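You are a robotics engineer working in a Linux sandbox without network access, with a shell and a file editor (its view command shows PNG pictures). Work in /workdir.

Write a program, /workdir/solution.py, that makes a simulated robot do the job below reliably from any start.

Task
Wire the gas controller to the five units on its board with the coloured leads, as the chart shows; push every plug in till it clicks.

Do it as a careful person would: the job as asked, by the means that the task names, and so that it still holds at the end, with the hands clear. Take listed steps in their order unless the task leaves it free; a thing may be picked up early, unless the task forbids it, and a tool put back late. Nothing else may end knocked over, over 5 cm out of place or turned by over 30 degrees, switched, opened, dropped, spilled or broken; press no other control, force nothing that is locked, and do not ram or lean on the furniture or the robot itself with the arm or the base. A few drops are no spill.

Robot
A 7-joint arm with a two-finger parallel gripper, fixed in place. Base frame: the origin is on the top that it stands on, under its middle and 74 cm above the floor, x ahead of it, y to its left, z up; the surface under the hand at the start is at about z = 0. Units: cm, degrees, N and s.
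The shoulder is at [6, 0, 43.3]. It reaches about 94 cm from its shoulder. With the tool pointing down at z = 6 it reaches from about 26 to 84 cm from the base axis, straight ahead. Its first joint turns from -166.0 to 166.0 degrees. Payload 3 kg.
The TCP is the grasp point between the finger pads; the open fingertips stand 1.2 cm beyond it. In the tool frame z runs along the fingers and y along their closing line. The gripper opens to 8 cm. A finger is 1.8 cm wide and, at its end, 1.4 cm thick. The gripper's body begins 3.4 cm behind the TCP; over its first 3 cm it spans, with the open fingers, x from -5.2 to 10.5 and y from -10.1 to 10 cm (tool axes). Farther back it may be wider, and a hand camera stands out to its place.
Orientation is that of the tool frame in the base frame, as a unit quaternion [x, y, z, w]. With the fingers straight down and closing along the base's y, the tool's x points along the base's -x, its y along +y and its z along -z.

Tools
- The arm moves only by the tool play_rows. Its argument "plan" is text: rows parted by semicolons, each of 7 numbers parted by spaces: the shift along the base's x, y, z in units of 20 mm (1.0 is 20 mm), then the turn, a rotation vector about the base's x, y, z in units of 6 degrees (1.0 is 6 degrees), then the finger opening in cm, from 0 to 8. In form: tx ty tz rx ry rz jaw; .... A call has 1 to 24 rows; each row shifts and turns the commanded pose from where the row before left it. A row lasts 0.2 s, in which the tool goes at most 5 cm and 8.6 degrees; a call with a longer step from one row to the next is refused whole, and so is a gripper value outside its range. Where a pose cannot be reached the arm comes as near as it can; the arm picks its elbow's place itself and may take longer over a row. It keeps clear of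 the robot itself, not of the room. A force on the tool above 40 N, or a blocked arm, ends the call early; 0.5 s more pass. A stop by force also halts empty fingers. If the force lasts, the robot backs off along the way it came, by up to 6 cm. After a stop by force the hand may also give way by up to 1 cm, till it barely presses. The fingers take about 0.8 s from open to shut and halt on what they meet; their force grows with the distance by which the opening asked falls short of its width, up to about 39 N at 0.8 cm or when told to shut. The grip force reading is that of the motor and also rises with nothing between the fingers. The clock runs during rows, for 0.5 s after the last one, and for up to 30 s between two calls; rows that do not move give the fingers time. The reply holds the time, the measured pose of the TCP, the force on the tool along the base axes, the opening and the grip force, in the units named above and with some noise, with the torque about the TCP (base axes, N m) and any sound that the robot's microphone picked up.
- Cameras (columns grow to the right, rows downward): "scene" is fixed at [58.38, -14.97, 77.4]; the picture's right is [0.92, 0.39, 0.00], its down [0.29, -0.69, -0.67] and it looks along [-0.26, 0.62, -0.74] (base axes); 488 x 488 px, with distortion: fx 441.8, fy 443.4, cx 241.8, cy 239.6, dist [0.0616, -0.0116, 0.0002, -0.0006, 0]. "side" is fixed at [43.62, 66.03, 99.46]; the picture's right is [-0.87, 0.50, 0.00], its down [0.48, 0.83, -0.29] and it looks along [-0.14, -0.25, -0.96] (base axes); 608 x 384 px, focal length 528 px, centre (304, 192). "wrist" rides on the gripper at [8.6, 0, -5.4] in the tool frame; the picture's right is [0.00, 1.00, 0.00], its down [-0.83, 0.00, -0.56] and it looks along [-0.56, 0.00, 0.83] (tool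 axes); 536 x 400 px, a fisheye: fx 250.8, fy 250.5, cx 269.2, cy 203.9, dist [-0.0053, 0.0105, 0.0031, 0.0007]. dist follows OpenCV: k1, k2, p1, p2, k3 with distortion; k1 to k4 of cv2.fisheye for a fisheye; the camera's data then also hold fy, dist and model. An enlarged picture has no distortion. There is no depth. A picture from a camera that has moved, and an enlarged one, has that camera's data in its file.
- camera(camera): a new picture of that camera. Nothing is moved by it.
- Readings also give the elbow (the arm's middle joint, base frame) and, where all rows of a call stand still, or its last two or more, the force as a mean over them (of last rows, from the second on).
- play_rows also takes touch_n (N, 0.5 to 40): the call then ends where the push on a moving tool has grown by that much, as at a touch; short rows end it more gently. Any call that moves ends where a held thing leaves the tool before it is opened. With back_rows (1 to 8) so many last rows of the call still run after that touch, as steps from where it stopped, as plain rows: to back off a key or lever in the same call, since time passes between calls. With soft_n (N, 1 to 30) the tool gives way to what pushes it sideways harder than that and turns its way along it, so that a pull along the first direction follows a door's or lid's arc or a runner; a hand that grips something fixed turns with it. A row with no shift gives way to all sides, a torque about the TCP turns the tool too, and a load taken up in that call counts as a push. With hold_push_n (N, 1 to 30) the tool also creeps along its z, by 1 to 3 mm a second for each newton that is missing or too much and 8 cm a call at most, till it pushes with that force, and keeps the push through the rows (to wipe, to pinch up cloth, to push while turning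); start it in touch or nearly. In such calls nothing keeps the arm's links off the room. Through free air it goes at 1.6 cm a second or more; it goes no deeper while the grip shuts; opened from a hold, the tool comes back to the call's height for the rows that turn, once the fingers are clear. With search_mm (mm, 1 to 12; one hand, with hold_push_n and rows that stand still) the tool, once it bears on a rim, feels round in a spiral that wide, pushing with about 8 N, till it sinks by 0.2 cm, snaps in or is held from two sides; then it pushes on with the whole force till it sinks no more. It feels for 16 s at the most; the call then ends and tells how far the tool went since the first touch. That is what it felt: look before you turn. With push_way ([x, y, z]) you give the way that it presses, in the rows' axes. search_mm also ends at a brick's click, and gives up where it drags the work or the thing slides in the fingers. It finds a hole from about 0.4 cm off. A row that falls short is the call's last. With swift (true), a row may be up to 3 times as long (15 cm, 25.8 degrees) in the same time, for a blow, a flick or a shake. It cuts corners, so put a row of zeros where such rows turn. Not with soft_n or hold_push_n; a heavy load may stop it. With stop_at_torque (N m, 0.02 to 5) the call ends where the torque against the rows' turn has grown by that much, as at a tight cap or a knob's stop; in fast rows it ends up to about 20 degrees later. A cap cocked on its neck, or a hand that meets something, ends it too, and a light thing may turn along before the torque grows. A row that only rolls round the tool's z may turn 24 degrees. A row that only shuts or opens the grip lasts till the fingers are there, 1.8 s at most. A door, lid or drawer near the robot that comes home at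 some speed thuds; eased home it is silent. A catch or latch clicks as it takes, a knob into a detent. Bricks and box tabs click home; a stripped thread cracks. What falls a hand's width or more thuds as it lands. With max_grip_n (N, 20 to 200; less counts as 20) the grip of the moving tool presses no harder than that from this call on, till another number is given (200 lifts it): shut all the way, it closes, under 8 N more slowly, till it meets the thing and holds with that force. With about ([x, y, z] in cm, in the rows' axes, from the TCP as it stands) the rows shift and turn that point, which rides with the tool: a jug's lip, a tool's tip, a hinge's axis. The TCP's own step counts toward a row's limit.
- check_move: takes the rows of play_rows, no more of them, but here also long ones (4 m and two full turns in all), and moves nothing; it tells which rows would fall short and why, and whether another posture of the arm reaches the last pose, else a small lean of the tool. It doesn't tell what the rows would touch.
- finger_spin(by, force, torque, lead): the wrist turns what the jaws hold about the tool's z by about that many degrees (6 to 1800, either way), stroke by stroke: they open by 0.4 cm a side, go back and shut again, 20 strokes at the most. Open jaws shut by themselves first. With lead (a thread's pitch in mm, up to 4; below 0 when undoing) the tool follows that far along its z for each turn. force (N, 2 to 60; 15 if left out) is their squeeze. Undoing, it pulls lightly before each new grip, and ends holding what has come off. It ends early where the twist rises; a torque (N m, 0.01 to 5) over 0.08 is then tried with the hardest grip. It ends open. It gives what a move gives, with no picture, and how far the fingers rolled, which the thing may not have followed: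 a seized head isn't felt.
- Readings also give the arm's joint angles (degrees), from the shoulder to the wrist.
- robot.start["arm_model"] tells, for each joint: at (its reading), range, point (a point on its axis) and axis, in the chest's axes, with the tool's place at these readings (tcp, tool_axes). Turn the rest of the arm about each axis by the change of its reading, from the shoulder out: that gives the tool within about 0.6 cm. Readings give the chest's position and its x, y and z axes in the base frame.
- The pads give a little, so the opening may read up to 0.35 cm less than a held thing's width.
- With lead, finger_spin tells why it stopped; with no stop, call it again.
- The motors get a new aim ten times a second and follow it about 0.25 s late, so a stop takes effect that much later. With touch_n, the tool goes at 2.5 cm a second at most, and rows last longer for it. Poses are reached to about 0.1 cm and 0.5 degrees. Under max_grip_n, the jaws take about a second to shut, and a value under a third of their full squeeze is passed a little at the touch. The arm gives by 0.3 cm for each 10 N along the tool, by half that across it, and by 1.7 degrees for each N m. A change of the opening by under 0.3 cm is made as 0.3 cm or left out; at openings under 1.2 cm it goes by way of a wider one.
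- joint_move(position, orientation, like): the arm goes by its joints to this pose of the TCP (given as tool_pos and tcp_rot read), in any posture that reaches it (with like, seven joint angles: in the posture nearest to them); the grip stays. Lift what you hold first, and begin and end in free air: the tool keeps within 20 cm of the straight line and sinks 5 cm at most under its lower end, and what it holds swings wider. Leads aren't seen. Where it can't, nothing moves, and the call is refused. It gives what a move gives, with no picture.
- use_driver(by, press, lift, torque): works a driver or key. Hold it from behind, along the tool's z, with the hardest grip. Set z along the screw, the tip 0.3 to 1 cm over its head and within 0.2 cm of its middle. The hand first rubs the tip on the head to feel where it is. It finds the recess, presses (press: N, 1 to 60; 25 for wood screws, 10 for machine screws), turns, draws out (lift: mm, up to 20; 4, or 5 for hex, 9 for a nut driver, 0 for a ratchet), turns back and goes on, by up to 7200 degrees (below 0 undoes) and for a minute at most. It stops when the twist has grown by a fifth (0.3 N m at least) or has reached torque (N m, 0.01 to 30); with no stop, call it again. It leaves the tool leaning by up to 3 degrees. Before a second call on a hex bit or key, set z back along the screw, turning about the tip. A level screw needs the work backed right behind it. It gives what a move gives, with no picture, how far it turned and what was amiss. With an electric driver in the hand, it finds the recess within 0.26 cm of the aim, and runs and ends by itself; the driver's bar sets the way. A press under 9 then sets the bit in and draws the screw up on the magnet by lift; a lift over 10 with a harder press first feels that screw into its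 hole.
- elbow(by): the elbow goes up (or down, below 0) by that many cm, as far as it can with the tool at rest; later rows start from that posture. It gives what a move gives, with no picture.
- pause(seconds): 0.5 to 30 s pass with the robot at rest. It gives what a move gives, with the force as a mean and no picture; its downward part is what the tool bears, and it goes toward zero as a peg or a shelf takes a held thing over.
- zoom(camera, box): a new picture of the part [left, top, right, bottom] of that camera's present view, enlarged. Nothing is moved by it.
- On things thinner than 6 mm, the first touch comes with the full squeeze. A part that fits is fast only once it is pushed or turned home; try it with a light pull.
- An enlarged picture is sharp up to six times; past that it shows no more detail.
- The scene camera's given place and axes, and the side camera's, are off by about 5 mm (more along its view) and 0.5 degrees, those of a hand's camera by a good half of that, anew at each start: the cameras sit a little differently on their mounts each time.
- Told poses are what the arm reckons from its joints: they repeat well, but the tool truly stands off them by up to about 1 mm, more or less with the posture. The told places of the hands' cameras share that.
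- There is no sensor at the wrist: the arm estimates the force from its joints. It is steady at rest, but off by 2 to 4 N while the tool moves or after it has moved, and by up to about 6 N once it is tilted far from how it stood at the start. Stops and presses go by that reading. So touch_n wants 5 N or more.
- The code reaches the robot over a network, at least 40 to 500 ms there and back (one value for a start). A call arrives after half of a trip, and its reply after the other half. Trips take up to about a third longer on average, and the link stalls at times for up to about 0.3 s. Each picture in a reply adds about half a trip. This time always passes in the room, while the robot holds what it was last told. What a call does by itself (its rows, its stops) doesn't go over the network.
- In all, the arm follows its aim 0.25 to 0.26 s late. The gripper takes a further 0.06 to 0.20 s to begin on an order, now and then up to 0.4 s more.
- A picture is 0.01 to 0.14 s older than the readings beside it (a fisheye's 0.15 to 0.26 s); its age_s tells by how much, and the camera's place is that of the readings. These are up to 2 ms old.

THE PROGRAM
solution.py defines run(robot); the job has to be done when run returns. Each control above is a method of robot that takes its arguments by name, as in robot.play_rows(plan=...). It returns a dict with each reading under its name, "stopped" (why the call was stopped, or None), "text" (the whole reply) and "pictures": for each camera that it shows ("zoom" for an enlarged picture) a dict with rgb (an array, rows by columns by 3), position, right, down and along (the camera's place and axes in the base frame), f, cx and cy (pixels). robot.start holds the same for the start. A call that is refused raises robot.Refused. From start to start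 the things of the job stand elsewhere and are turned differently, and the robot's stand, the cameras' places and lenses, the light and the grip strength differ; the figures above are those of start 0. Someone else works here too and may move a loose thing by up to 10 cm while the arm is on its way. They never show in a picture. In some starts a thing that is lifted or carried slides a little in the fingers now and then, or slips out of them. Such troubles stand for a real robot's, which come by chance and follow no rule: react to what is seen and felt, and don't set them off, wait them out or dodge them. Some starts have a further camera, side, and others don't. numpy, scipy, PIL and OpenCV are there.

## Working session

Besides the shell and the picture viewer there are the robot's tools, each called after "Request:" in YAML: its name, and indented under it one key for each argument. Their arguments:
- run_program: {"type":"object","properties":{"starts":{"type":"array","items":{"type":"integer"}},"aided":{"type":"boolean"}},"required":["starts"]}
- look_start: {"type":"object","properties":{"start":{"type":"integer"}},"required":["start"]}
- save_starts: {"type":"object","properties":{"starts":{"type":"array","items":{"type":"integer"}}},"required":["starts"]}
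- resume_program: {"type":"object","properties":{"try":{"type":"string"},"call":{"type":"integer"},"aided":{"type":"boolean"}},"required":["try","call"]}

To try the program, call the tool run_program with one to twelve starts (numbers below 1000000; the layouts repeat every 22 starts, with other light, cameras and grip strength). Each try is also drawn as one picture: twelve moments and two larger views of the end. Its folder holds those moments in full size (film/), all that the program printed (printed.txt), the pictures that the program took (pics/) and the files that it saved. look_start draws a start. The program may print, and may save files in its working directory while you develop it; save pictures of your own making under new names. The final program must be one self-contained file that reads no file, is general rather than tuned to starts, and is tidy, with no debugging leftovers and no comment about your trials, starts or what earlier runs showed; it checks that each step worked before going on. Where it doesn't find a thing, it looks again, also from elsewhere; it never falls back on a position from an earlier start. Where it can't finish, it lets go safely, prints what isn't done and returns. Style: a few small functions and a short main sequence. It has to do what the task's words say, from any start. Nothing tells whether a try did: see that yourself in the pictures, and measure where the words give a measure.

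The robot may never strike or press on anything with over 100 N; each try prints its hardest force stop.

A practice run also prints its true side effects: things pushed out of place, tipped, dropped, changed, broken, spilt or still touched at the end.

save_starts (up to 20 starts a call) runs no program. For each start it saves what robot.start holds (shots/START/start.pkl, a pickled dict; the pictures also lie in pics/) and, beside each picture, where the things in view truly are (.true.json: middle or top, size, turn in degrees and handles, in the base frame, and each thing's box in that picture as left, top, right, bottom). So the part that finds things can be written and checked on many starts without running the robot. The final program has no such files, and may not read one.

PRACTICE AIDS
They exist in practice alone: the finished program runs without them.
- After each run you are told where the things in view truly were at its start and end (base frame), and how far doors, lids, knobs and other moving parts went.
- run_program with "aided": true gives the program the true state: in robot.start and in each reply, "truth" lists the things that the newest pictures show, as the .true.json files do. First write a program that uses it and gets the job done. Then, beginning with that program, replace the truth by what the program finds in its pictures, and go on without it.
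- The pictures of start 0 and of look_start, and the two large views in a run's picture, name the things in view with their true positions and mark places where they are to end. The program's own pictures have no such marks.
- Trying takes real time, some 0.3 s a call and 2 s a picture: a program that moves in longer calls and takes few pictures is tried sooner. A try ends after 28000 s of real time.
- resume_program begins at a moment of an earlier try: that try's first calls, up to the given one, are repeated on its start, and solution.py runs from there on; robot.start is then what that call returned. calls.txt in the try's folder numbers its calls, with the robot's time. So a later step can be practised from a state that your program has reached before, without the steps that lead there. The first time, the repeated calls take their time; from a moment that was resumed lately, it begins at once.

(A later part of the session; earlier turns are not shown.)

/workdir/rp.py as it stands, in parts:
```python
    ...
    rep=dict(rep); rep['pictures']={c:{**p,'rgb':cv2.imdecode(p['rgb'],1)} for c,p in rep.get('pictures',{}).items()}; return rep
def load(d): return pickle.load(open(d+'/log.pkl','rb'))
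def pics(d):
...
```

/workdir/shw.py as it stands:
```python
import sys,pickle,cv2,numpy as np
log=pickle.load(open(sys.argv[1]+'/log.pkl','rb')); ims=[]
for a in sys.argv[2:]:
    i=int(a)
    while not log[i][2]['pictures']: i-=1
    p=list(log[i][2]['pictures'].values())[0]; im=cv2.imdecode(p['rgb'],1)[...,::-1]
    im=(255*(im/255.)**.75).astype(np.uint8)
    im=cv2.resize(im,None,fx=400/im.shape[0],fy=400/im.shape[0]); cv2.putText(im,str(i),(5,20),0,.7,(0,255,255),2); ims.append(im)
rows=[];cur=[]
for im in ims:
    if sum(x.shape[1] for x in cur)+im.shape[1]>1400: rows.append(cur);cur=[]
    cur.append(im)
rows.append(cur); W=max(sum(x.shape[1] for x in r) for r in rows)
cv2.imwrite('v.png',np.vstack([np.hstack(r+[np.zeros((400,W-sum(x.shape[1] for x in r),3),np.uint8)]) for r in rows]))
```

Request:
run_program:
  starts: [0,1,2,4,5,6,7,8]
  aided: true

```text
start 0: the program ran to its end; ended at 2206 s after 1114 calls; force stops 0; side effects: none; picture: runs/025_start0/film.png
truly, at the start (base frame, cm): white lead middle [26.8, 30.2, 0.3]; white plug middle [20.9, 7.3, 0.8], turned 173.0 degrees; white plug middle [33.0, 53.0, 0.8], turned -15.0 degrees; green lead middle [41.1, 33.9, 0.3]; green plug middle [37.8, 10.3, 0.8], turned 172.0 degrees; green plug middle [44.5, 57.6, 0.8], turned -8.0 degrees; blue lead middle [24.3, 40.7, 0.4]; blue plug middle [26.7, 17.0, 0.8], turned -173.0 degrees; blue plug middle [23.6, 64.6, 0.8], turned 0.0 degrees; red lead middle [32.2, 44.8, 0.3]; red plug middle [31.9, 20.9, 0.8], turned 179.0 degrees; red plug middle [32.6, 68.7, 0.8], turned -1.0 degrees; yellow lead middle [37.3, 42.3, 0.3]; yellow plug middle [36.1, 18.4, 0.8], turned 177.0 degrees; yellow plug middle [38.4, 66.2, 0.8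], turned -3.0 degrees; wiring chart middle [-5.7, 48.9, 13.3], turned 92.0 degrees
truly, at the end (base frame, cm): white lead middle [27.9, 34.0, 1.8]; white plug middle [21.1, 41.8, 3.5], turned 90.0 degrees; white plug middle [21.3, 19.6, 3.4], turned 93.0 degrees; green lead middle [33.7, 32.4, 1.8]; green plug middle [21.1, 28.5, 3.4], turned 89.0 degrees; green plug middle [21.2, 38.5, 3.5], turned 87.0 degrees; blue lead middle [28.5, 47.0, 1.4]; blue plug middle [21.2, 48.2, 3.4], turned 90.0 degrees; blue plug middle [21.2, 59.9, 3.4], turned 87.0 degrees; red lead middle [29.6, 52.0, 1.4]; red plug middle [21.2, 45.1, 3.5], turned 92.0 degrees; red plug middle [21.2, 67.4, 3.4], turned 88.0 degrees; yellow lead middle [32.3, 61.8, 1.6]; yellow plug middle [21.1, 51.4, 3.4], turned 90.0 degrees; yellow plug middle [21.2, 74.9, 3.4], turned 88.0 degrees; wiring chart middle [-5.7, 48.9, 13.3], turned 92.0 degrees
All five leads are connected.

start 1: the program ran to its end; ended at 2327 s after 1311 calls; force stops 1, the hardest at 40 N; side effects: none; picture: runs/025_start1/film.png
truly, at the start (base frame, cm): white lead middle [35.1, 40.1, 0.3]; white plug middle [35.9, 16.2, 0.8], turned -179.0 degrees; white plug middle [32.0, 63.7, 0.8], turned 12.0 degrees; green lead middle [38.2, 51.5, 0.3]; green plug middle [44.5, 28.4, 0.8], turned -160.0 degrees; green plug middle [33.5, 75.0, 0.8], turned 13.0 degrees; blue lead middle [25.8, 44.1, 0.3]; blue plug middle [25.8, 20.2, 0.8], turned -180.0 degrees; blue plug middle [25.8, 68.0, 0.8], turned 0.0 degrees; red lead middle [30.1, 44.9, 0.3]; red plug middle [29.9, 21.0, 0.8], turned 179.0 degrees; red plug middle [30.4, 68.8, 0.8], turned 0.0 degrees; yellow lead middle [43.7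, 49.2, 0.4]; yellow plug middle [37.3, 26.7, 0.8], turned 157.0 degrees; yellow plug middle [44.6, 72.9, 0.8], turned 2.0 degrees; wiring chart middle [-3.2, 48.9, 13.3], turned 92.0 degrees
truly, at the end (base frame, cm): white lead middle [32.2, 34.5, 2.0]; white plug middle [21.2, 19.6, 3.4], turned 93.0 degrees; white plug middle [39.5, 37.6, 1.2], turned -76.0 degrees; green lead middle [27.3, 41.2, 3.2]; green plug middle [21.2, 28.6, 3.4], turned 93.0 degrees; green plug middle [21.2, 38.7, 3.4], turned 93.0 degrees; blue lead middle [32.7, 50.3, 1.6]; blue plug middle [21.2, 48.1, 3.4], turned 87.0 degrees; blue plug middle [21.2, 59.9, 3.4], turned 87.0 degrees; red lead middle [32.0, 53.7, 1.4]; red plug middle [21.3, 44.9, 3.4], turned 87.0 degrees; red plug middle [21.2, 67.4, 3.4], turned 88.0 degrees; yellow lead middle [31.9, 61.1, 1.4]; yellow plug middle [21.1, 51.3, 3.4], turned 88.0 degrees; yellow plug middle [21.1, 74.9, 3.4], turned 89.0 degrees
Not done: these leads are not fully connected: white

start 2: the program ran to its end; ended at 1824 s after 1048 calls; force stops 1, the hardest at 40 N; side effects: none; picture: runs/025_start2/film.png
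truly, at the start (base frame, cm): white lead middle [32.1, 32.5, 0.3]; white plug middle [32.2, 8.6, 0.8], turned -180.0 degrees; white plug middle [32.1, 56.4, 0.8], turned 0.0 degrees; green lead middle [43.3, 43.6, 0.3]; green plug middle [42.7, 19.7, 0.8], turned 179.0 degrees; green plug middle [43.9, 67.5, 0.8], turned -1.0 degrees; blue lead middle [23.9, 34.5, 0.5]; blue plug middle [20.6, 10.9, 0.8], turned 174.0 degrees; blue plug middle [26.1, 58.0, 0.8], turned 4.0 degrees; red lead middle [23.6, 51.3, 0.3]; red plug middle [23.5, 27.4, 0.8], turned 176.0 degrees; red plug middle [24.1, 75.1, 0.8], turned 0.0 degrees; yellow lead middle [38.5, 40.3, 0.3]; yellow plug middle [37.0, 16.4, 0.8], turned 176.0 degrees; yellow plug middle [40.0, 64.1, 0.8], turned -4.0 degrees; wiring chart middle [-6.5, 44.6, 13.3], turned 93.0 degrees
truly, at the end (base frame, cm): white lead middle [30.3, 35.8, 3.5]; white plug middle [21.1, 19.6, 3.4], turned 93.0 degrees; white plug middle [21.2, 41.8, 3.4], turned 92.0 degrees; green lead middle [31.1, 39.4, 3.7]; green plug middle [21.2, 28.5, 3.4], turned 91.0 degrees; green plug middle [21.2, 38.6, 3.4], turned 92.0 degrees; blue lead middle [33.0, 52.0, 2.8]; blue plug middle [21.1, 48.2, 3.4], turned 89.0 degrees; blue plug middle [21.1, 59.9, 3.4], turned 88.0 degrees; red lead middle [31.6, 50.3, 1.5]; red plug middle [21.2, 44.9, 3.4], turned 87.0 degrees; red plug middle [39.7, 58.0, 1.2], turned -137.0 degrees; yellow lead middle [30.7, 58.8, 2.2]; yellow plug middle [21.2, 51.4, 3.4], turned 89.0 degrees; yellow plug middle [21.2, 74.9, 3.4], turned 88.0 degrees
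Not done: these leads are not fully connected: red

start 4: the program ran to its end; ended at 1301 s after 827 calls; force stops 0; side effects: none; picture: runs/025_start4/film.png
truly, at the start (base frame, cm): white lead middle [56.8, -22.8, 0.4]; white plug middle [33.4, -23.2, 0.8], turned 99.0 degrees; white plug middle [80.4, -25.6, 0.8], turned -96.0 degrees; green lead middle [42.5, -44.2, 0.3]; green plug middle [18.6, -44.5, 0.8], turned 91.0 degrees; green plug middle [66.4, -44.0, 0.8], turned -89.0 degrees; blue lead middle [36.9, -22.6, 0.4]; blue plug middle [13.3, -19.0, 0.8], turned 77.0 degrees; blue plug middle [60.2, -28.0, 0.8], turned -110.0 degrees; red lead middle [50.5, -24.7, 0.4]; red plug middle [26.9, -23.9, 0.8], turned 81.0 degrees; red plug middle [73.9, -26.6, 0.8], turned -104.0 degrees; yellow lead middle [47.4, -33.1, 0.3]; yellow plug middle [23.9, -29.2, 0.8], turned 80.0 degrees; yellow plug middle [71.0, -37.1, 0.8], turned -99.0 degrees
truly, at the end (base frame, cm): white lead middle [39.3, -30.5, 2.1]; white plug middle [24.5, -21.2, 3.4], turned 1.0 degrees; white plug middle [46.9, -21.2, 3.4], turned 3.0 degrees; green lead middle [37.5, -33.7, 1.8]; green plug middle [33.5, -21.1, 3.4], turned -1.0 degrees; green plug middle [43.6, -21.2, 3.5], turned 0.0 degrees; blue lead middle [58.3, -31.6, 2.3]; blue plug middle [53.2, -21.1, 3.4], turned 0.0 degrees; blue plug middle [64.9, -21.2, 3.4], turned 179.0 degrees; red lead middle [62.0, -32.8, 1.5]; red plug middle [50.0, -21.2, 3.4], turned 2.0 degrees; red plug middle [72.5, -21.1, 3.4], turned 1.0 degrees; yellow lead middle [60.0, -34.5, 1.3]; yellow plug middle [39.9, -34.2, 0.8], turned 93.0 degrees; yellow plug middle [68.9, -29.6, 1.6], turned -77.0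 degrees; wiring chart middle [46.2, 3.4, 13.3], turned -3.0 degrees
Not done: these leads are not fully connected: yellow

start 5: the program ran to its end; ended at 1020 s after 667 calls; force stops 2, the hardest at 49 N; side effects: none; picture: runs/025_start5/film.png
truly, at the start (base frame, cm): white lead middle [34.4, 39.6, 0.3]; white plug middle [33.8, 15.7, 0.8], turned 179.0 degrees; white plug middle [34.9, 63.5, 0.8], turned -1.0 degrees; green lead middle [43.8, 36.2, 0.3]; green plug middle [44.6, 12.4, 0.8], turned -178.0 degrees; green plug middle [43.0, 60.1, 0.8], turned 2.0 degrees; blue lead middle [24.4, 43.3, 0.3]; blue plug middle [23.4, 19.4, 0.8], turned 177.0 degrees; blue plug middle [25.5, 67.2, 0.8], turned -3.0 degrees; red lead middle [31.8, 47.4, 0.3]; red plug middle [30.6, 23.5, 0.8], turned 177.0 degrees; red plug middle [33.0, 71.2, 0.8], turned -3.0 degrees; yellow lead middle [38.8, 45.4, 0.3]; yellow plug middle [38.2, 21.5, 0.8], turned 179.0 degrees; yellow plug middle [39.4, 69.3, 0.8], turned -1.0 degrees
truly, at the end (base frame, cm): white lead middle [35.8, 30.8, 0.9]; white plug middle [21.2, 19.4, 3.4], turned 88.0 degrees; white plug middle [34.6, 52.0, 0.8], turned 18.0 degrees; green lead middle [33.6, 32.5, 1.7]; green plug middle [21.1, 28.5, 3.4], turned 90.0 degrees; green plug middle [21.1, 38.6, 3.4], turned 91.0 degrees; blue lead middle [33.5, 52.2, 1.9]; blue plug middle [21.2, 48.1, 3.5], turned 87.0 degrees; blue plug middle [21.1, 60.0, 3.4], turned 90.0 degrees; red lead middle [31.7, 52.5, 2.2]; red plug middle [21.3, 45.0, 3.4], turned 89.0 degrees; red plug middle [21.2, 67.4, 3.4], turned 87.0 degrees; yellow lead middle [32.6, 62.7, 1.8]; yellow plug middle [21.1, 51.4, 3.4], turned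 90.0 degrees; yellow plug middle [21.1, 75.0, 3.4], turned 90.0 degrees
Not done: these leads are not fully connected: white

start 6: the program ran to its end; ended at 1055 s after 524 calls; force stops 4, the hardest at 61 N; side effects: none; picture: runs/025_start6/film.png
truly, at the start (base frame, cm): white lead middle [24.6, 35.1, 0.5]; white plug middle [27.4, 13.0, 0.8], turned -152.0 degrees; white plug middle [23.4, 57.6, 0.9], turned 25.0 degrees; green lead middle [43.6, 48.9, 0.3]; green plug middle [46.0, 25.1, 0.8], turned -168.0 degrees; green plug middle [44.1, 72.7, 0.8], turned -3.0 degrees; blue lead middle [28.6, 52.9, 0.5]; blue plug middle [42.8, 36.6, 0.8], turned -117.0 degrees; blue plug middle [25.3, 75.5, 0.8], turned -3.0 degrees; red lead middle [25.3, 44.3, 0.3]; red plug middle [21.2, 20.7, 0.8], turned 175.0 degrees; red plug middle [29.6, 67.9, 0.8], turned -7.0 degrees; yellow lead middle [40.1, 41.1, 0.3]; yellow plug middle [41.4, 17.2, 0.8], turned -175.0 degrees; yellow plug middle [39.1, 65.1, 0.8], turned 3.0 degrees; wiring chart middle [-7.0, 51.2, 13.3], turned 89.0 degrees
truly, at the end (base frame, cm): white lead middle [32.4, 32.3, 1.5]; white plug middle [21.1, 19.5, 3.4], turned 90.0 degrees; white plug middle [21.1, 41.8, 3.3], turned 91.0 degrees; green lead middle [33.6, 32.3, 1.7]; green plug middle [21.1, 28.5, 3.4], turned 89.0 degrees; green plug middle [21.1, 38.6, 3.4], turned 89.0 degrees; blue lead middle [27.4, 48.0, 2.4]; blue plug middle [21.2, 48.1, 3.3], turned 88.0 degrees; blue plug middle [21.1, 60.0, 3.4], turned 91.0 degrees; red lead middle [29.3, 51.2, 2.0]; red plug middle [21.4, 44.9, 3.3], turned 86.0 degrees; red plug middle [21.2, 67.4, 3.4], turned 87.0 degrees; yellow lead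 middle [32.6, 62.7, 1.5]; yellow plug middle [21.1, 51.4, 3.4], turned 90.0 degrees; yellow plug middle [21.1, 75.0, 3.4], turned 89.0 degrees; wiring chart middle [-7.0, 51.2, 13.3], turned 89.0 degrees
All five leads are connected.

start 7: the program ran to its end; ended at 2207 s after 1312 calls; force stops 2, the hardest at 48 N; side effects: none; picture: runs/025_start7/film.png
truly, at the start (base frame, cm): white lead middle [58.8, -34.5, 0.3]; white plug middle [34.9, -34.9, 0.8], turned 91.0 degrees; white plug middle [82.6, -34.0, 0.8], turned -89.0 degrees; green lead middle [44.1, -40.5, 0.3]; green plug middle [20.2, -39.4, 0.8], turned 87.0 degrees; green plug middle [67.9, -42.7, 0.8], turned -95.0 degrees; blue lead middle [53.6, -23.9, 0.3]; blue plug middle [29.7, -23.6, 0.8], turned 89.0 degrees; blue plug middle [77.5, -24.1, 0.8], turned -91.0 degrees; red lead middle [51.8, -28.7, 0.3]; red plug middle [27.9, -28.9, 0.8], turned 90.0 degrees; red plug middle [75.7, -28.6, 0.8], turned -90.0 degrees; yellow lead middle [52.7, -41.3, 0.4]; yellow plug middle [30.3, -43.9, 0.8], turned 76.0 degrees; yellow plug middle [75.2, -35.6, 0.8], turned -88.0 degrees
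truly, at the end (base frame, cm): white lead middle [37.9, -32.2, 1.5]; white plug middle [24.5, -21.1, 3.4], turned 1.0 degrees; white plug middle [46.8, -21.2, 3.4], turned 2.0 degrees; green lead middle [37.4, -33.6, 1.5]; green plug middle [33.4, -21.1, 3.4], turned -1.0 degrees; green plug middle [43.6, -21.1, 3.4], turned 0.0 degrees; blue lead middle [55.6, -32.6, 1.6]; blue plug middle [53.1, -21.2, 3.4], turned -3.0 degrees; blue plug middle [64.9, -21.2, 3.4], turned -1.0 degrees; red lead middle [57.3, -31.1, 1.4]; red plug middle [50.0, -21.3, 3.4], turned -1.0 degrees; red plug middle [72.4, -21.2, 3.4], turned -3.0 degrees; yellow lead middle [41.0, -29.5, 2.6]; yellow plug middle [56.3, -21.2, 3.4], turned -2.0 degrees; yellow plug middle [39.2, -37.5, 1.3], turned 90.0 degrees; wiring chart middle [47.6, 5.2, 13.3], turned 6.0 degrees
Not done: these leads are not fully connected: yellow

start 8: the program ran to its end; ended at 879 s after 527 calls; force stops 1, the hardest at 40 N; side effects: none; picture: runs/025_start8/film.png
truly, at the start (base frame, cm): white lead middle [33.4, 34.0, 0.4]; white plug middle [35.4, 10.1, 0.8], turned -177.0 degrees; white plug middle [30.2, 57.6, 0.8], turned 8.0 degrees; green lead middle [35.4, 40.3, 0.4]; green plug middle [24.6, 19.9, 0.8], turned 136.0 degrees; green plug middle [40.2, 63.5, 0.8], turned -9.0 degrees; blue lead middle [23.3, 45.6, 0.3]; blue plug middle [22.8, 21.7, 0.8], turned 176.0 degrees; blue plug middle [23.4, 69.5, 0.8], turned 0.0 degrees; red lead middle [32.5, 53.3, 0.3]; red plug middle [29.5, 29.7, 0.8], turned 179.0 degrees; red plug middle [35.2, 77.1, 0.8], turned -7.0 degrees; yellow lead middle [41.4, 51.5, 0.3]; yellow plug middle [40.0, 27.6, 0.8], turned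 177.0 degrees; yellow plug middle [42.4, 75.4, 0.8], turned 0.0 degrees; wiring chart middle [-4.2, 45.2, 13.3], turned 87.0 degrees
truly, at the end (base frame, cm): white lead middle [32.5, 32.4, 1.8]; white plug middle [21.1, 19.5, 3.4], turned 91.0 degrees; white plug middle [21.1, 41.8, 3.4], turned 90.0 degrees; green lead middle [32.7, 36.8, 1.5]; green plug middle [21.1, 28.5, 3.4], turned 92.0 degrees; green plug middle [21.2, 38.6, 3.4], turned 90.0 degrees; blue lead middle [32.3, 50.0, 1.9]; blue plug middle [21.2, 48.1, 3.4], turned 88.0 degrees; blue plug middle [21.2, 59.9, 3.4], turned 88.0 degrees; red lead middle [32.2, 54.4, 1.5]; red plug middle [21.2, 45.0, 3.4], turned 90.0 degrees; red plug middle [21.1, 67.5, 3.4], turned 89.0 degrees; yellow lead middle [32.6, 62.5, 1.6]; yellow plug middle [21.1, 51.4, 3.4], turned 90.0 degrees; yellow plug middle [21.1, 75.0, 3.4], turned 90.0 degrees; wiring chart middle [-4.2, 45.2, 13.3], turned 87.0 degrees
All five leads are connected.
```

```bash
cd /workdir && sh nt.sh runs/025_start0 | head -70
```

```text
### runs/025_start0 rocks 1----1--12--1111-1---------141
 [white to -3 0]
78 ! w 12 (row 12: joint 6, 7 at its end (1 is at the shoulder); short by 0.6 cm and 4.0 degrees) [-0.6, -1.6, -0.4] [26.1 37.5 11
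87 untwist [ 22. 34. 26. 129. 144. -23. -31.]
88 ! w 3 (row 3: joint 5, 6 at its end (1 is at the shoulder); short by 2.1 cm and 0.0 degrees) [0.2, -0.2, 0.4] [34.2 24.2 21.9]
89 -> [ 38. 6. 9. 129. -1. 45. -132.]
 [white to -3 1]
107 grasp [123.3 7. 2.73] gap 1.51 [-0.5 -0.4 1.3] cover 0.00 
122 turn over [array([-111.97, 0. , 22. ]), array([-111.97, 0. , -44. ])] err [ 0.08 -0.02 0.03] y134.0 p-23.3/66 z1.5
127 ends 2.67 [0.2 0. 1.3] [-0.01 -0. 0.03]
129 rolled 2.67
 [blue to 15 0]
146 tow: no hold 36
 [white to -3 2]
165 grasp [152.64 0. -9.7 ] gap 1.51 [-0.3 -0.5 1.7] cover 0.00 
171 ! row 7: TOUCH [-1.6, 0.4, 2.5] [34.6 30.5 2.6]
180 turn over [array([-89.15, 0. , -44. ]), array([-89.15, 0. , 22. ])] err [ 0.07 -0.09 0.02] y146.9 p-26.4/64 z1.6
185 ends 0.0 [ 0.7 -1. 0.8] [0.02 0.04 0.01]
 [blue to 15 1]
242 grasp [-85.96 -17. 5.66] gap 1.51 [-1.6 -2. 1.9] cover 0.00 
256 turn over [array([-41.17, 0. , 22. ]), array([-41.17, 0. , -44. ])] err [-0. 0.1 -0.11] y102.8 p-2.7/90 z0.9
261 ends 2.67 [-0.6 0.5 1.2] [ 0.05 -0.03 0.02]
263 rolled 2.67
 [blue to 15 2]
285 grasp [-137.96 0. 4.65] gap 1.51 [-0.2 0.1 1.2] cover 0.00 
299 turn over [array([-59.51, 0. , -44. ]), array([-59.51, 0. , 22. ])] err [ 0.05 -0.01 0.1 ] y142.5 p-2.9/90 z0.9
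304 ends 2.67 [1.3 0. 2.1] [ 0.04 0.05 -0.03]
306 rolled 2.67
 [red to 0 0]
362 ! row 10: TOUCH [0.4, -0.9, 4.9] [31.4 28. 2.1]
375 ! row 5: TOUCH [0.0, -0.3, 0.5] [23.8 45. 4.9]
 [white to -3 3]
404 grasp [173.66 0. 12.26] gap 1.51 [ 0.7 -1.1 1.1] cover 0.10 BAD
415 ! row 10: TOUCH [-1.2, -0.2, 4.7] [26.9 25.8 1.6]
417 tow 17 [35.66 0. 0. ] gap 0.23 to [ 15.25 -11. 0.8 ] [ 17.41 -27.61 -0.05]
419 ! row 8: TOUCH [-4.2, 0.8, -0.9] [31.9 21.3 5. ]
 [blue to 15 3]
441 grasp [-128.68 0. 3.24] gap 1.51 [0.1 0.1 0.7] cover 0.00 
455 turn over [array([-69.91, 0. , 22. ]), array([-69.91, 0. , -44. ])] err [-0.09 0.03 -0.13] y90.1 p-2.3/89 z0.9
460 ends 2.67 [0.2 0.1 1.6] [-0.03 0.05 -0.06]
462 rolled 2.67
 [white to -3 4]
627 grasp [-16.27 0. -16.97] gap 1.51 [-0.4 0.3 1. ] cover 0.00 
641 turn over [array([-107.33, 0. , -44. ]), array([-107.33, 0. , 22. ])] err [0.04 0.04 0.11] y23.7 p-16.8/74 z1.4
646 ends 0.0 [-0.1 -1.4 1.2] [ 0.03 -0.04 -0.03]
 [white to -3 5]
696 close white m0.63 err [ 0.01 0.01 -0.14] y44.1 p-14.3/72 z1.4
704 grasp [161.1 0. -6.28] gap 1.54 [ 0.4 -0.4 0.9] cover 0.00 
710 ! row 7: TOUCH [-1.6, 0.0, 0.6] [37.4 42.2 2.4]
719 turn over [array([-106.75, 0. , 22. ]), array([-106.75, 0. , -44. ])] err [-0.04 0.04 -0.04] y37.2 p-25.8/64 z1.5
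724 ends 2.67 [ 0.7 -1.2 5.5] [0.03 0.02 0.1 ]
726 rolled 2.67
 [white to -3 6]
749 grasp [166.18 0. -15.66] gap 1.51 [-0.4 -0.4 1. ] cover 0.00 
755 ! row 6: TOUCH [-0.9, -0.9, 2.1] [37.2 46.4 2.8]
764 turn over [array([-98.94, 0. , -44. ]), array([-98.94, 0. , 22. ])] err [-0.03 0.05 -0.01] y37.1 p-25.5/64 z1.5
769 ends 0.0 [ 0.6 -0.8 2.1] [-0.02 -0.04 -0.02]
 [white to -3 7]
791 grasp [153.17 0. -16.39] gap 1.51 [-0.6 -1.4 1.3] cover 0.00 
797 ! row 7: TOUCH [-0.3, -1.4, 1.3] [36. 40.9 2.8]
806 turn over [array([-124.77, 0. , 22. ]), array([-124.77, 0. , -44. ])] err [ 0.04 0.05 -0.06] y35.2 p-26.2/64 z1.6
811 ends 2.67 [0.4 0.2 0.5] [0.04 0.01 0.02]
813 rolled 2.67
 [white to -3 8]
835 grasp [146.39 0. -18.96] gap 2.23 [-0.8 0.3 0.7] cover 0.00 BAD
841 tow: no hold 16
 [white to -3 9]
859 grasp [147.68 0. -18.97] gap 2.2 [-0.2 0.2 0.6] cover 0.00 BAD
865 tow: no hold 18
 [white to -3 10]
```

```bash
cd /workdir && sed -n 1,62p runs/025_start0/notes.txt | grep -v loose | sed 's/  */ /g' | cut -c1-150
```

```text
19 board [20.03 45.03 0. ] -0.01 [ 0.37 0.15 -0.19 -0.06 -0.38 0.04]
26 == white to -26 0
30 close white m1.00 err [ 0.06 -0.04 0.03] yaw 0.1 pitch 0.1/90 z0.8
37 grasp [-104.88 0. 8.12] gap 1.71 [-0.3 -0.2 0.7] cover 0.00 
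42 hold white m0.97 [ 0.03 0.01 -0.08] err [0.09 0.01 0.02] yaw 0.0 pitch 0.2/90 z10.9
48 push [-0.18 -0.03 0.08] 1 [ 24. 39. 28. 165. 39. -20. -170.]
50 rock [-0.2 -0.03 0.07] [16.4 -1.2 -3.5] 1
61 == white to -3 0
65 close white m1.00 err [-0.07 0.07 0.11] yaw 178.5 pitch -0.9/90 z0.8
73 grasp [107.53 17. -0.93] gap 1.74 [-0.1 -0.4 5.1] cover 0.00 
78 ! w 12 (row 12: joint 6, 7 at its end (1 is at the shoulder); short by 0.6 cm and 4.0 degrees) [-0.6, -1.6, -0.4] [26.1 37.5 11.8]
87 untwist [ 22. 34. 26. 129. 144. -23. -31.]
88 ! w 3 (row 3: joint 5, 6 at its end (1 is at the shoulder); short by 2.1 cm and 0.0 degrees) [0.2, -0.2, 0.4] [34.2 24.2 21.9]
89 -> [ 38. 6. 9. 129. -1. 45. -132.]
95 == white to -3 1
99 close white m0.97 err [-0.03 0.04 0.02] yaw 165.3 pitch -5.3/83 z1.7
107 grasp [123.3 7. 2.73] gap 1.51 [-0.5 -0.4 1.3] cover 0.00 
122 turn over [array([-111.97, 0. , 22. ]), array([-111.97, 0. , -44. ])] err [ 0.08 -0.02 0.03] yaw 134.0 pitch -23.3/66 z1.5
127 ends 2.67 [0.2 0. 1.3] [-0.01 -0. 0.03]
129 rolled 2.67
140 == blue to 15 0
144 close blue m1.00 err [ 0.09 0.09 -0.03] yaw 0.6 pitch -0.5/90 z0.8
146 tow: no hold 36
153 == white to -3 2
157 close white m0.92 err [0.01 0.04 0.07] yaw 112.6 pitch -17.7/70 z1.3
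165 grasp [152.64 0. -9.7 ] gap 1.51 [-0.3 -0.5 1.7] cover 0.00 
171 ! row 7: TOUCH [-1.6, 0.4, 2.5] [34.6 30.5 2.6]
180 turn over [array([-89.15, 0. , -44. ]), array([-89.15, 0. , 22. ])] err [ 0.07 -0.09 0.02] yaw 146.9 pitch -26.4/64 z1.6
185 ends 0.0 [ 0.7 -1. 0.8] [0.02 0.04 0.01]
195 == blue to 3 0
199 close blue m1.00 err [0.02 0.01 0.06] yaw -0.8 pitch -0.7/90 z0.8
206 grasp [-86.78 -7. -11.33] gap 1.71 [-0.4 -1.8 1.5] cover 0.00 
211 hold blue m1.00 [-0.06 -0.02 -0.04] err [-0.09 -0.01 -0.1 ] yaw 0.1 pitch -0.1/91 z10.9
217 push [ 0.01 -0.04 -0.06] 1 [ 98. 46. -22. 121. 58. 31. 27.]
219 rock [ 0. -0.06 -0.04] [12.9 2.1 -3.2] 1
231 == blue to 15 1
235 close blue m0.93 err [0.06 0.03 0.02] yaw -147.0 pitch -2.3/90 z0.9
242 grasp [-85.96 -17. 5.66] gap 1.51 [-1.6 -2. 1.9] cover 0.00 
256 turn over [array([-41.17, 0. , 22. ]), array([-41.17, 0. , -44. ])] err [-0. 0.1 -0.11] yaw 102.8 pitch -2.7/90 z0.9
261 ends 2.67 [-0.6 0.5 1.2] [ 0.05 -0.03 0.02]
263 rolled 2.67
274 == blue to 15 2
278 close blue m0.69 err [-0.01 0.01 0.11] yaw 91.0 pitch -3.3/89 z0.9
285 grasp [-137.96 0. 4.65] gap 1.51 [-0.2 0.1 1.2] cover 0.00 
299 turn over [array([-59.51, 0. , -44. ]), array([-59.51, 0. , 22. ])] err [ 0.05 -0.01 0.1 ] yaw 142.5 pitch -2.9/90 z0.9
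304 ends 2.67 [1.3 0. 2.1] [ 0.04 0.05 -0.03]
306 rolled 2.67
317 == red to 22 0
321 close red m1.00 err [ 0.04 0.06 -0.03] yaw 0.8 pitch -0.6/90 z0.8
328 grasp [-90.2 0. 7.45] gap 1.71 [-1.7 0.2 2.3] cover 0.00 
333 hold red m0.96 [ 0.1 0. -0.03] err [ 0.19 -0.02 -0.1 ] yaw 0.6 pitch -0.2/90 z11.0
339 push [-0.27 -0.03 -0.01] 1 [ 78. 61. -3. 83. 14. 38. -114.]
342 rock [-0.28 -0.05 0.01] [15.3 4.2 -2.8] 1
```

```bash
cd /workdir && python shw.py runs/025_start0 101 122 136 159 180 236 256 279 299
```

```text
(no output)
```

View /workdir/v.png

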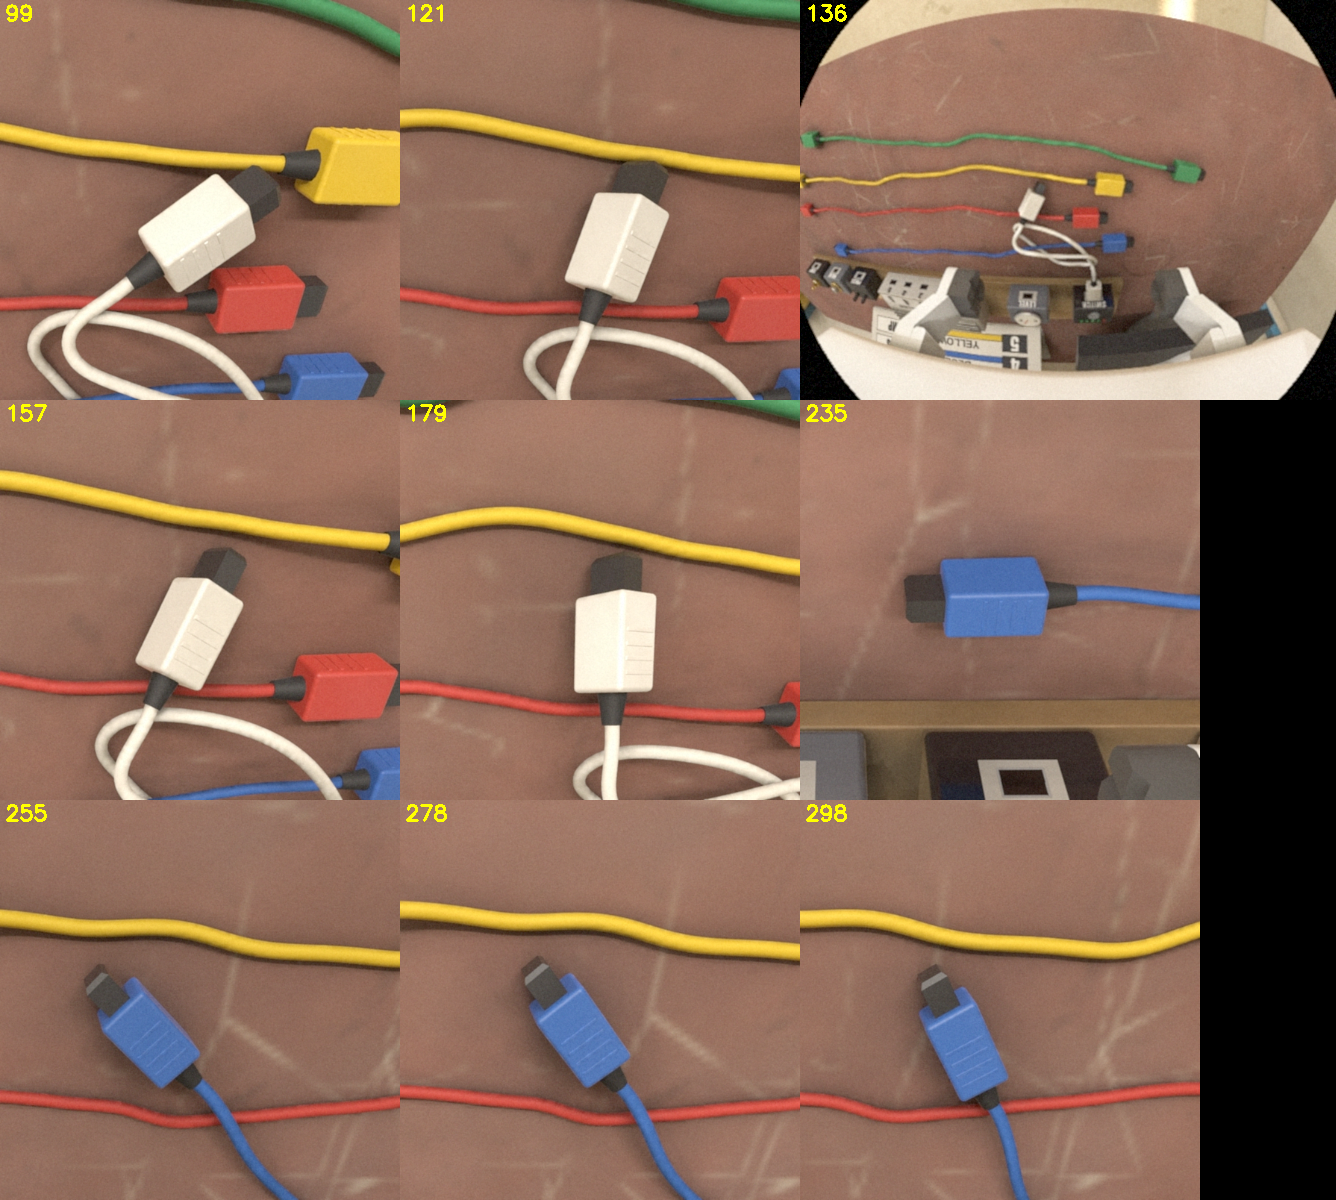

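```bash
cd /workdir && for s in 1 2; do sh nt.sh runs/025_start$s | grep -v -e rolled -e TOUCH | sed 's/array//g; s/err \[[^]]*\]//; s/cover 0.00//' | cut -c1-110 | head -42; done
```

```text
### runs/025_start1 rocks 1-111--114--1211914---------------
 [blue to 3 0]
71 grasp [-114.64 -7. 1.31] gap 0 [ 0.2 0. -0.9]  BAD
82 tow 19 [19.36 0. 0. ] gap 0.31 to [ 12.75 -13.75 0.8 ] [23.91 3.69 0.95]
 [red to 0 0]
 [white to -26 0]
207 not there 0
 [white to -3 0]
218 not there 0.16019417475728157
 [white to -3 1]
315 hold white m0.79 [-0.08 -0.02 -0.08]  y0.0 p-0.5/85 z10.6
 [white to -3 2]
349 close white m0.51  y0.0 p-2.2/90 z1.2
355 grasp [-39.16 0. 5.82] gap 0.0 [ 5.1 1.5 10.1]  BAD
360 tow: no hold 2
 [white to -3 3]
371 close white m0.50  y-2.7 p7.4/90 z1.2
377 grasp [-45.86 0. 15.38] gap 2.17 [ 0.7 -0.3 -1. ]  BAD
382 tow: no hold 2
 [yellow to 30 0]
473 grasp [-116.26 0. 7.07] gap 1.71 [ 0.2 -1.2 -1. ] cover 0.04 
 [yellow to 6 0]
510 grasp [-78.49 0. -7.3 ] gap 1.71 [-1.1 -1. 0.8] cover 0.04 
 [white to -3 4]
571 hold white m0.59 [-0.57 -0.02 0.21]  y-0.7 p-0.2/48 z10.3
590 hold white m0.62 [-1.05 -0.03 -0.07]  y1.2 p0.2/40 z10.2
 [white to -3 5]
672 ! row 6: LIMIT 40 N af [1.8, -1.4, -2.0] [20.9 41.9 5.6]
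 [white to -3 6]
699 grasp [32.86 0. 24.52] gap 1.52 [1.7 1.3 0. ]  
713 turn over [([-53.83, 0. , 22. ]), ([-53.83, 0. , -44. ])]  y-89.8 p-10.3/78 z1.1
718 ends 2.67 [ 0.5 0. -0.2] [0. 0. 0.05]
 [white to -3 7]
742 grasp [37.98 0. 8.02] gap 1.52 [ 0.3 -0.7 -0.2]  
756 turn over [([-216.91, 0. , 22. ]), ([-216.91, 0. , -44. ])]  y-176.9 p1.6/90 z1.0
762 ends 2.67 [ 2.2 -1.5 -1. ] [0.07 0.02 0.02]
 [white to -3 8]
780 close white m0.63  y-177.4 p4.5/90 z1.1
787 grasp [50.43 0. 12.54] gap 1.52 [ 0.7 -1.1 -0.9]  
801 turn over [([-29.69, 0. , 22. ]), ([-29.69, 0. , -44. ])]  y-174.7 p1.6/90 z1.1
806 ends 2.7 [1.4 0.3 1.1] [ 0.04 -0.02 0.08]
 [white to -3 9]
### runs/025_start2 rocks 1----2--1------1111----12-1------
 [blue to 3 0]
68 tow: no hold 1
 [blue to 3 1]
81 tow: no hold 1
 [red to 22 0]
94 tow: no hold 35
 [blue to 3 2]
107 tow: no hold 1
 [red to 22 1]
162 ! row 2: LIMIT 40 N af [-1.2, 2.0, 0.0] [24.8 74.2 2.2]
163 grasp [-84.25 -17. 15.48] gap 1.54 [-1.2 2. 0. ]  
176 turn over None
 [red to 22 2]
196 grasp [-119.24 17. -2.3 ] gap 1.54 [ 1.2 0.6 -0.8]  
209 turn over None
 [white to -3 0]
256 close white m0.92 covered  y0.5 p0.1/90 z0.8
258 tow: no hold 3
 [white to -3 1]
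269 close white m0.91 covered  y0.5 p0.0/90 z0.8
271 tow: no hold 3
 [white to -3 2]
282 close white m0.91 covered  y0.5 p-0.1/90 z0.8
289 grasp [-85.62 0. 7.85] gap 1.7 [-0.9 1. 0.1] cover 0.41 BAD
294 tow: no hold 3
 [red to 22 3]
312 grasp [-128.86 12. 7.34] gap 1.54 [1.3 0.6 0.3]  
325 turn over None  y90.9 p-21.0/70 z1.3
 [white to -3 3]
336 close white m0.89 covered  y0.8 p0.2/90 z0.8
338 tow: no hold 0
 [blue to 3 3]
357 tow 17 [60.44 0. 0. ] gap 0.3 to [13. -7.5 0.8] [23.93 7.86 1. ]
 [red to 22 4]
523 grasp [-100. 0. 4.61] gap 1.52 [-0.3 0.9 -0.5]  
537 turn over [([143.67, 0. , 22. ]), ([143.67, 0. , -44. ])]  y162.7 p-4.8/81 z1.3
543 ends 2.69 [0.6 1.7 3.8] [-0.06 0.07 0.15]
 [white to -3 4]
561 close white m0.83 covered  y1.3 p-0.2/90 z0.8
563 tow: no hold 6
 [blue to 3 4]
```

```bash
cd /workdir && for s in 4 5 7; do sh nt.sh runs/025_start$s | grep -v -e rolled -e TOUCH | sed 's/array//g; s/err \[[^]]*\]//; s/cover 0.00//' | cut -c1-110 | head -36; done
```

```text
### runs/025_start4 rocks 44-12211------11----------------
25 loose g(24,16) g(24,-31) b(8,10) w(6,30) y(17,21) r(6,24) w(3,-16) y(9,-26) r(4,-23) MISSING
 [white to -26 0]
42 hold white m0.54 [ 0.08 0.05 -0.02]  y-0.7 p0.2/90 z10.4
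61 untwist [ -6. 23. -21. 155. 131. 1. -66.]
62 ! w 5 (row 5: joint 5, 6 at its end (1 is at the shoulder); short by 2.7 cm and 0.0 degrees) [-0.3, -1.6, 1
63 -> [ -47. 11. -1. 122. 0. 47. -138.]
69 loose g(24,16) g(24,-31) b(8,10) y(17,21) r(7,24) y(9,-26) w(5,15) r(4,-23) MISSING
 [blue to 15 0]
114 close blue m0.90 covered  y0.1 p-0.0/90 z0.8
116 tow: no hold 9
123 loose g(24,-31) g(24,16) y(17,21) r(8,24) y(9,-26) r(4,-23) MISSING
 [red to 22 0]
159 loose g(24,16) g(24,-31) y(17,21) b(8,9) y(9,-26) r(5,-17) MISSING
 [red to 0 0]
 [yellow to 30 0]
345 ! w 5 (row 5: the arm is stretched; short by 0.6 cm and 0.0 degrees) [-0.9, -1.6, -0.2] [ 79.8 -24.4 5.4]
345 blocked [-0.9 -1.6 -0.2]
350 ! w 5 (row 5: the arm is stretched; short by 0.6 cm and 0.0 degrees) [-0.8, -1.5, -0.5] [ 79.8 -24.6 5.8]
350 blocked [-0.8 -1.5 -0.5]
355 ! w 4 (row 4: the arm is stretched; short by 0.6 cm and 0.0 degrees) [-1.5, -1.2, 0.5] [ 79.8 -24.5 5.8]
355 blocked [-1.5 -1.2 0.5]
 [yellow to 6 0]
373 close yellow m0.83 covered  y-0.4 p-0.8/90 z0.8
375 tow: no hold 17
 [yellow to 30 1]
386 close yellow m0.57  y-24.6 p-24.3/63 z1.6
392 grasp [258.47 0. -16.26] gap 2.25 [-1.9 0.5 2.5]  BAD
397 tow: no hold 2
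 [yellow to 6 1]
408 close yellow m0.84 covered  y0.2 p0.1/90 z0.8
410 tow: no hold 17
 [yellow to 30 2]
427 grasp [257.16 0. -17.23] gap 2.25 [ 0.2 -1.3 0.4]  BAD
432 tow: no hold 2
 [yellow to 6 2]
### runs/025_start5 rocks -2-1111----1111-----------------
 [blue to 15 0]
39 ! row 7: the held thing left the tool [-0.2, -1.3, -0.1] [25.6 65.4 10.7]
39 ['heard: thud']
 [blue to 3 0]
59 grasp [-93.53 -17. 0.78] gap 1.9 [-1.7 0.4 4.8]  
 [blue to 15 1]
90 close blue m1.00  y3.0 p-4.4/90 z0.8
114 tow 10 [-49.95 0. 0. ] gap 0.33 to [16.75 15.5 0.8 ] [24.13 6.16 0.69]
 [white to -3 0]
275 close white m0.93 covered  y1.3 p-1.5/90 z0.8
283 tow 6 [-90.66 0. 0. ] gap 0.3 to [16.5 -9. 0.8] [ 16.17 -16.9 1.21]
291 ! row 2: LIMIT 49 N af [-8.3, 1.9, -4.2] [32. 43.5 10.6]
293 ! row 5: LIMIT 49 N af [0.2, -0.9, 1.0] [33.2 42.8 11.8]
296 loose g(23,15) y(19,24) w(15,7) MISSING
 [white to -3 1]
300 close white m0.79 covered  y0.8 p-1.9/90 z0.8
308 tow 32 [-136.16 0. 0. ] gap 0.33 to [16. 2.25 0.8 ] [ 24.16 -30.03 0.52]
 [white to -3 2]
325 not there 0
 [white to -3 3]
336 not there 0
 [white to -3 4]
490 not there 0.1683673469387755
 [white to -3 5]
501 not there 0
 [white to -3 6]
512 not there 0.16019417475728157
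 [white to -3 7]
523 not there 0.16019417475728157
 [white to -3 8]
534 not there 0
 [white to -3 9]
545 not there 0.16019417475728157
 [white to -3 10]
556 not there 0.16019417475728157
### runs/025_start7 rocks 11121-1-1---11------------------
 [blue to 3 0]
 [red to 0 0]
 [white to -3 0]
221 close white m0.93 covered  y0.7 p0.6/90 z0.8
229 tow 4 [264.37 0. 0. ] gap 0.31 to [16.25 -5.5 0.8 ] [ 15.67 -11.37 1.3 ]
237 ! row 2: LIMIT 48 N af [5.1, 12.1, -6.0] [ 48.2 -31.1 10.1]
239 ! row 5: LIMIT 48 N af [0.7, -2.0, 0.0] [ 48.4 -32.7 11.3]
242 loose g(23,18) y(16,25) w(13,4) MISSING
 [white to -3 1]
 [yellow to 30 0]
295 ! w 4 (row 4: the arm is stretched; short by 0.6 cm and 0.0 degrees) [-0.3, -1.2, -1.3] [ 80. -24.3 6. ]
295 blocked [-0.3 -1.2 -1.3]
300 ! w 5 (row 5: the arm is stretched; short by 0.6 cm and 0.0 degrees) [1.2, -0.7, -1.3] [ 80. -24.3 5.7]
300 blocked [ 1.2 -0.7 -1.3]
305 ! w 6 (row 6: the arm is stretched; short by 0.6 cm and 0.0 degrees) [-0.5, -3.2, -0.4] [ 80. -24.2 4.9]
305 blocked [-0.5 -3.2 -0.4]
 [yellow to 30 1]
372 ! w 4 (row 4: the arm is stretched; short by 0.6 cm and 0.0 degrees) [0.1, -2.1, 0.1] [ 80. -24.3 6. ]
372 blocked [ 0.1 -2.1 0.1]
377 ! w 6 (row 6: the arm is stretched; short by 0.6 cm and 0.0 degrees) [-0.5, -1.9, 0.6] [ 80. -24.3 5.1]
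377 blocked [-0.5 -1.9 0.6]
384 ! w 1 (row 1: the arm is stretched; short by 0.3 cm and 1.0 degrees) [0.6, -2.2, 2.1] [ 79.9 -24.3 4.4]
384 blocked [ 0.6 -2.2 2.1]
 [yellow to 30 2]
402 close yellow m0.59  y2.9 p0.2/89 z1.2
414 grasp [-62.49 12. -12.23] gap 1.52 [ 2.8 -1.6 5.7]  
428 turn over [([-64.15, 0. , 22. ]), ([-64.15, 0. , -44. ])]  y127.8 p-0.3/90 z0.9
433 ends 2.67 [ 1.1 -2.3 3.5] [ 0.04 -0.03 0.09]
435 ! row 15: the arm was blocked (forearm on something outside) [0.8, -3.8, 0.6] [ 63.5 -32.8 5.4]
 [yellow to 30 3]
457 grasp [-70.19 0. -15.31] gap 1.51 [ 0.9 -1.9 2.5]  
472 turn over [([-64.3, 0. , -44. ]), ([-64.3, 0. , 22. ])]  y135.7 p-0.1/90 z0.9
476 ! row 3: the arm was blocked (forearm on something outside) [0.6, -1.8, 1.6] [ 63. -33.3 4.6]
476 ends 0 [ 0.6 -1.8 1.6] [0.09 0.04 2.33]
 [yellow to 30 4]
```

```bash
cd /workdir && cat > tab.py <<'EOF'
import sys,re
# one letter per event, per socket
for d in sys.argv[1:]:
    seq={};cur=None;order=[]
    for l in open(d+'/notes.txt'):
        w=l.split()
        if w[1]=='==':
            cur=w[2][0]+w[4]; seq.setdefault(cur,[]).append('%s:'%w[0]); continue
        if cur is None: continue
        e=''
        if w[1]=='grasp':
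            g=float(re.search(r'gap ([\d.]+)',l)[1]); e='0' if g<1.3 else 'S' if g<1.62 else 'F' if g<2 else 'D'
            if 'BAD' in l: e+='!'
        elif w[1]=='turn': e='n' if 'None' in l else 'u'
        elif w[1]=='ends' and float(w[2])<2: e='x'
        elif w[1]=='tow': e='T'
        elif w[1]=='tow:': e='t'
        elif w[1]=='close' and 'covered' in l: e='c'
        elif w[1]=='not': e='?'
        elif w[1]=='blocked': e='b'
        elif w[1]=='push': e='p'
        elif 'left the tool' in l: e='SLIP'
        elif 'LIMIT' in l or 'passed its limit' in l: e='L'
        elif 'reach' in l or 'short by' in l: e='r'
        elif 'pop' in l: e='POP'
        seq[cur][-1]+=e
    print(d[5:],' | '.join(k+' '+' '.join(v) for k,v in seq.items() if len(v)>1 or not v[0].endswith(':Fp')))
EOF
python tab.py runs/025_start*
```

```text
025_start0 w-3 61:Frr 95:Su 153:Sux 392:S!T 616:Sux 692:Su 737:Sux 779:Su 824:D!t 848:D!t 872:? 883:D!t 907:D!t 931:Su 976:Fppp 1065:Fp | b15 140:t 231:Su 274:Su 430:Su 656:Fp
025_start1 b3 62:0!T 95:Fp | w-26 203:? 225:Fp | w-3 214:? 261:Fppp 345:0!t 367:D!t 536:Fpp 604:FpppL 688:Su 731:Su 776:Su 819:Su 864:Su 907:Su 952:Su 995:Su 1040:D!t 1062:D!T 1096:Su 1139:Surrrr 1185:Su 1228:Su 1274:Su
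025_start2 b3 62:t 75:t 101:t 345:T 570:F!T 605:Sn 754:Fp | r22 88:t 152:LSn 183:Sn 301:Sn 512:Su 711:Su 791:Sur 835:Su 878:Su 923:Su 966:Su 1011:Su | w-3 252:ct 265:ct 278:cF!t 332:ct 557:ct 636:Fppp
025_start4 w-26 25:Fpr | b15 110:ct 291:Fp | r0 159:Fppp 219:Fp | y30 327:Frbrbrb 382:D!t 417:D!t 533:D!t 568:D!t 603:D!t 648:D!t 683:D!t 718:D!t 763:D!t 798:D!t | y6 369:ct 404:ct 439:cF!t 555:ct 590:ct 625:cF!t 670:ct 705:ct 740:cF!t 785:ct 820:ct
025_start5 b15 26:FSLIP 86:T 127:Fp | w-3 271:cTLL 296:cT 321:? 332:? 486:? 497:? 508:? 519:? 530:? 541:? 552:? 563:? 574:? 585:? 596:? 607:? 618:? 629:? 640:? 651:? 662:?
025_start6 r0 62:T 87:Fp | b15 122:TLL 311:Fp | w-3 184:F 213:cTLL 238:Fp | y6 383:Fpp
025_start7 r0 134:Fpp | w-3 217:cTLL 242:Fp | y30 277:Frbrbrb 354:Frbrbrb 398:Su 445:Sux 557:Su 601:Sur 646:Su 689:Sn 720:Sn 755:Su 798:Su 842:Su 886:Su 930:Su 974:Su 1018:Su 1062:Surx 1100:Su 1145:Su 1188:Su 1230:Su 1275:Su
025_start8 b3 63:T 89:TL 114:Fp | y30 371:F!T 477:Fp
```

```bash
cd /workdir && cat > shw.py <<'EOF'
import sys,pickle,cv2,numpy as np,glob,functools
# args: run:call ... (call with suffix w: the last whole wrist picture before it, offset by /k)
@functools.lru_cache(2)
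def L(r): return pickle.load(open(glob.glob('runs/'+r.replace('_','_start'))[0]+'/log.pkl','rb'))
ims=[];H=330
for a in sys.argv[1:]:
    if ':' in a: r,a=a.split(':')
    log=L(r); i=int(a)
    while not log[i][2]['pictures']: i-=1
    p=list(log[i][2]['pictures'].values())[0]; im=cv2.imdecode(p['rgb'],1)[...,::-1]
    im=(255*(im/255.)**.75).astype(np.uint8)
    im=cv2.resize(im,None,fx=H/im.shape[0],fy=H/im.shape[0],interpolation=cv2.INTER_AREA); cv2.putText(im,r+':'+str(i),(5,20),0,.55,(0,255,255),2); ims.append(im)
rows=[];cur=[]
for im in ims:
    if sum(x.shape[1] for x in cur)+im.shape[1]>1340: rows.append(cur);cur=[]
    cur.append(im)
rows.append(cur); W=max(sum(x.shape[1] for x in r) for r in rows)
cv2.imwrite('v.png',np.vstack([np.hstack(r+[np.zeros((H,W-sum(x.shape[1] for x in r),3),np.uint8)]) for r in rows]))
EOF
python shw.py 025_0:229 272 428 025_1:774 817 260 025_2:833 876 025_7:796
```

```text
(no output)
```

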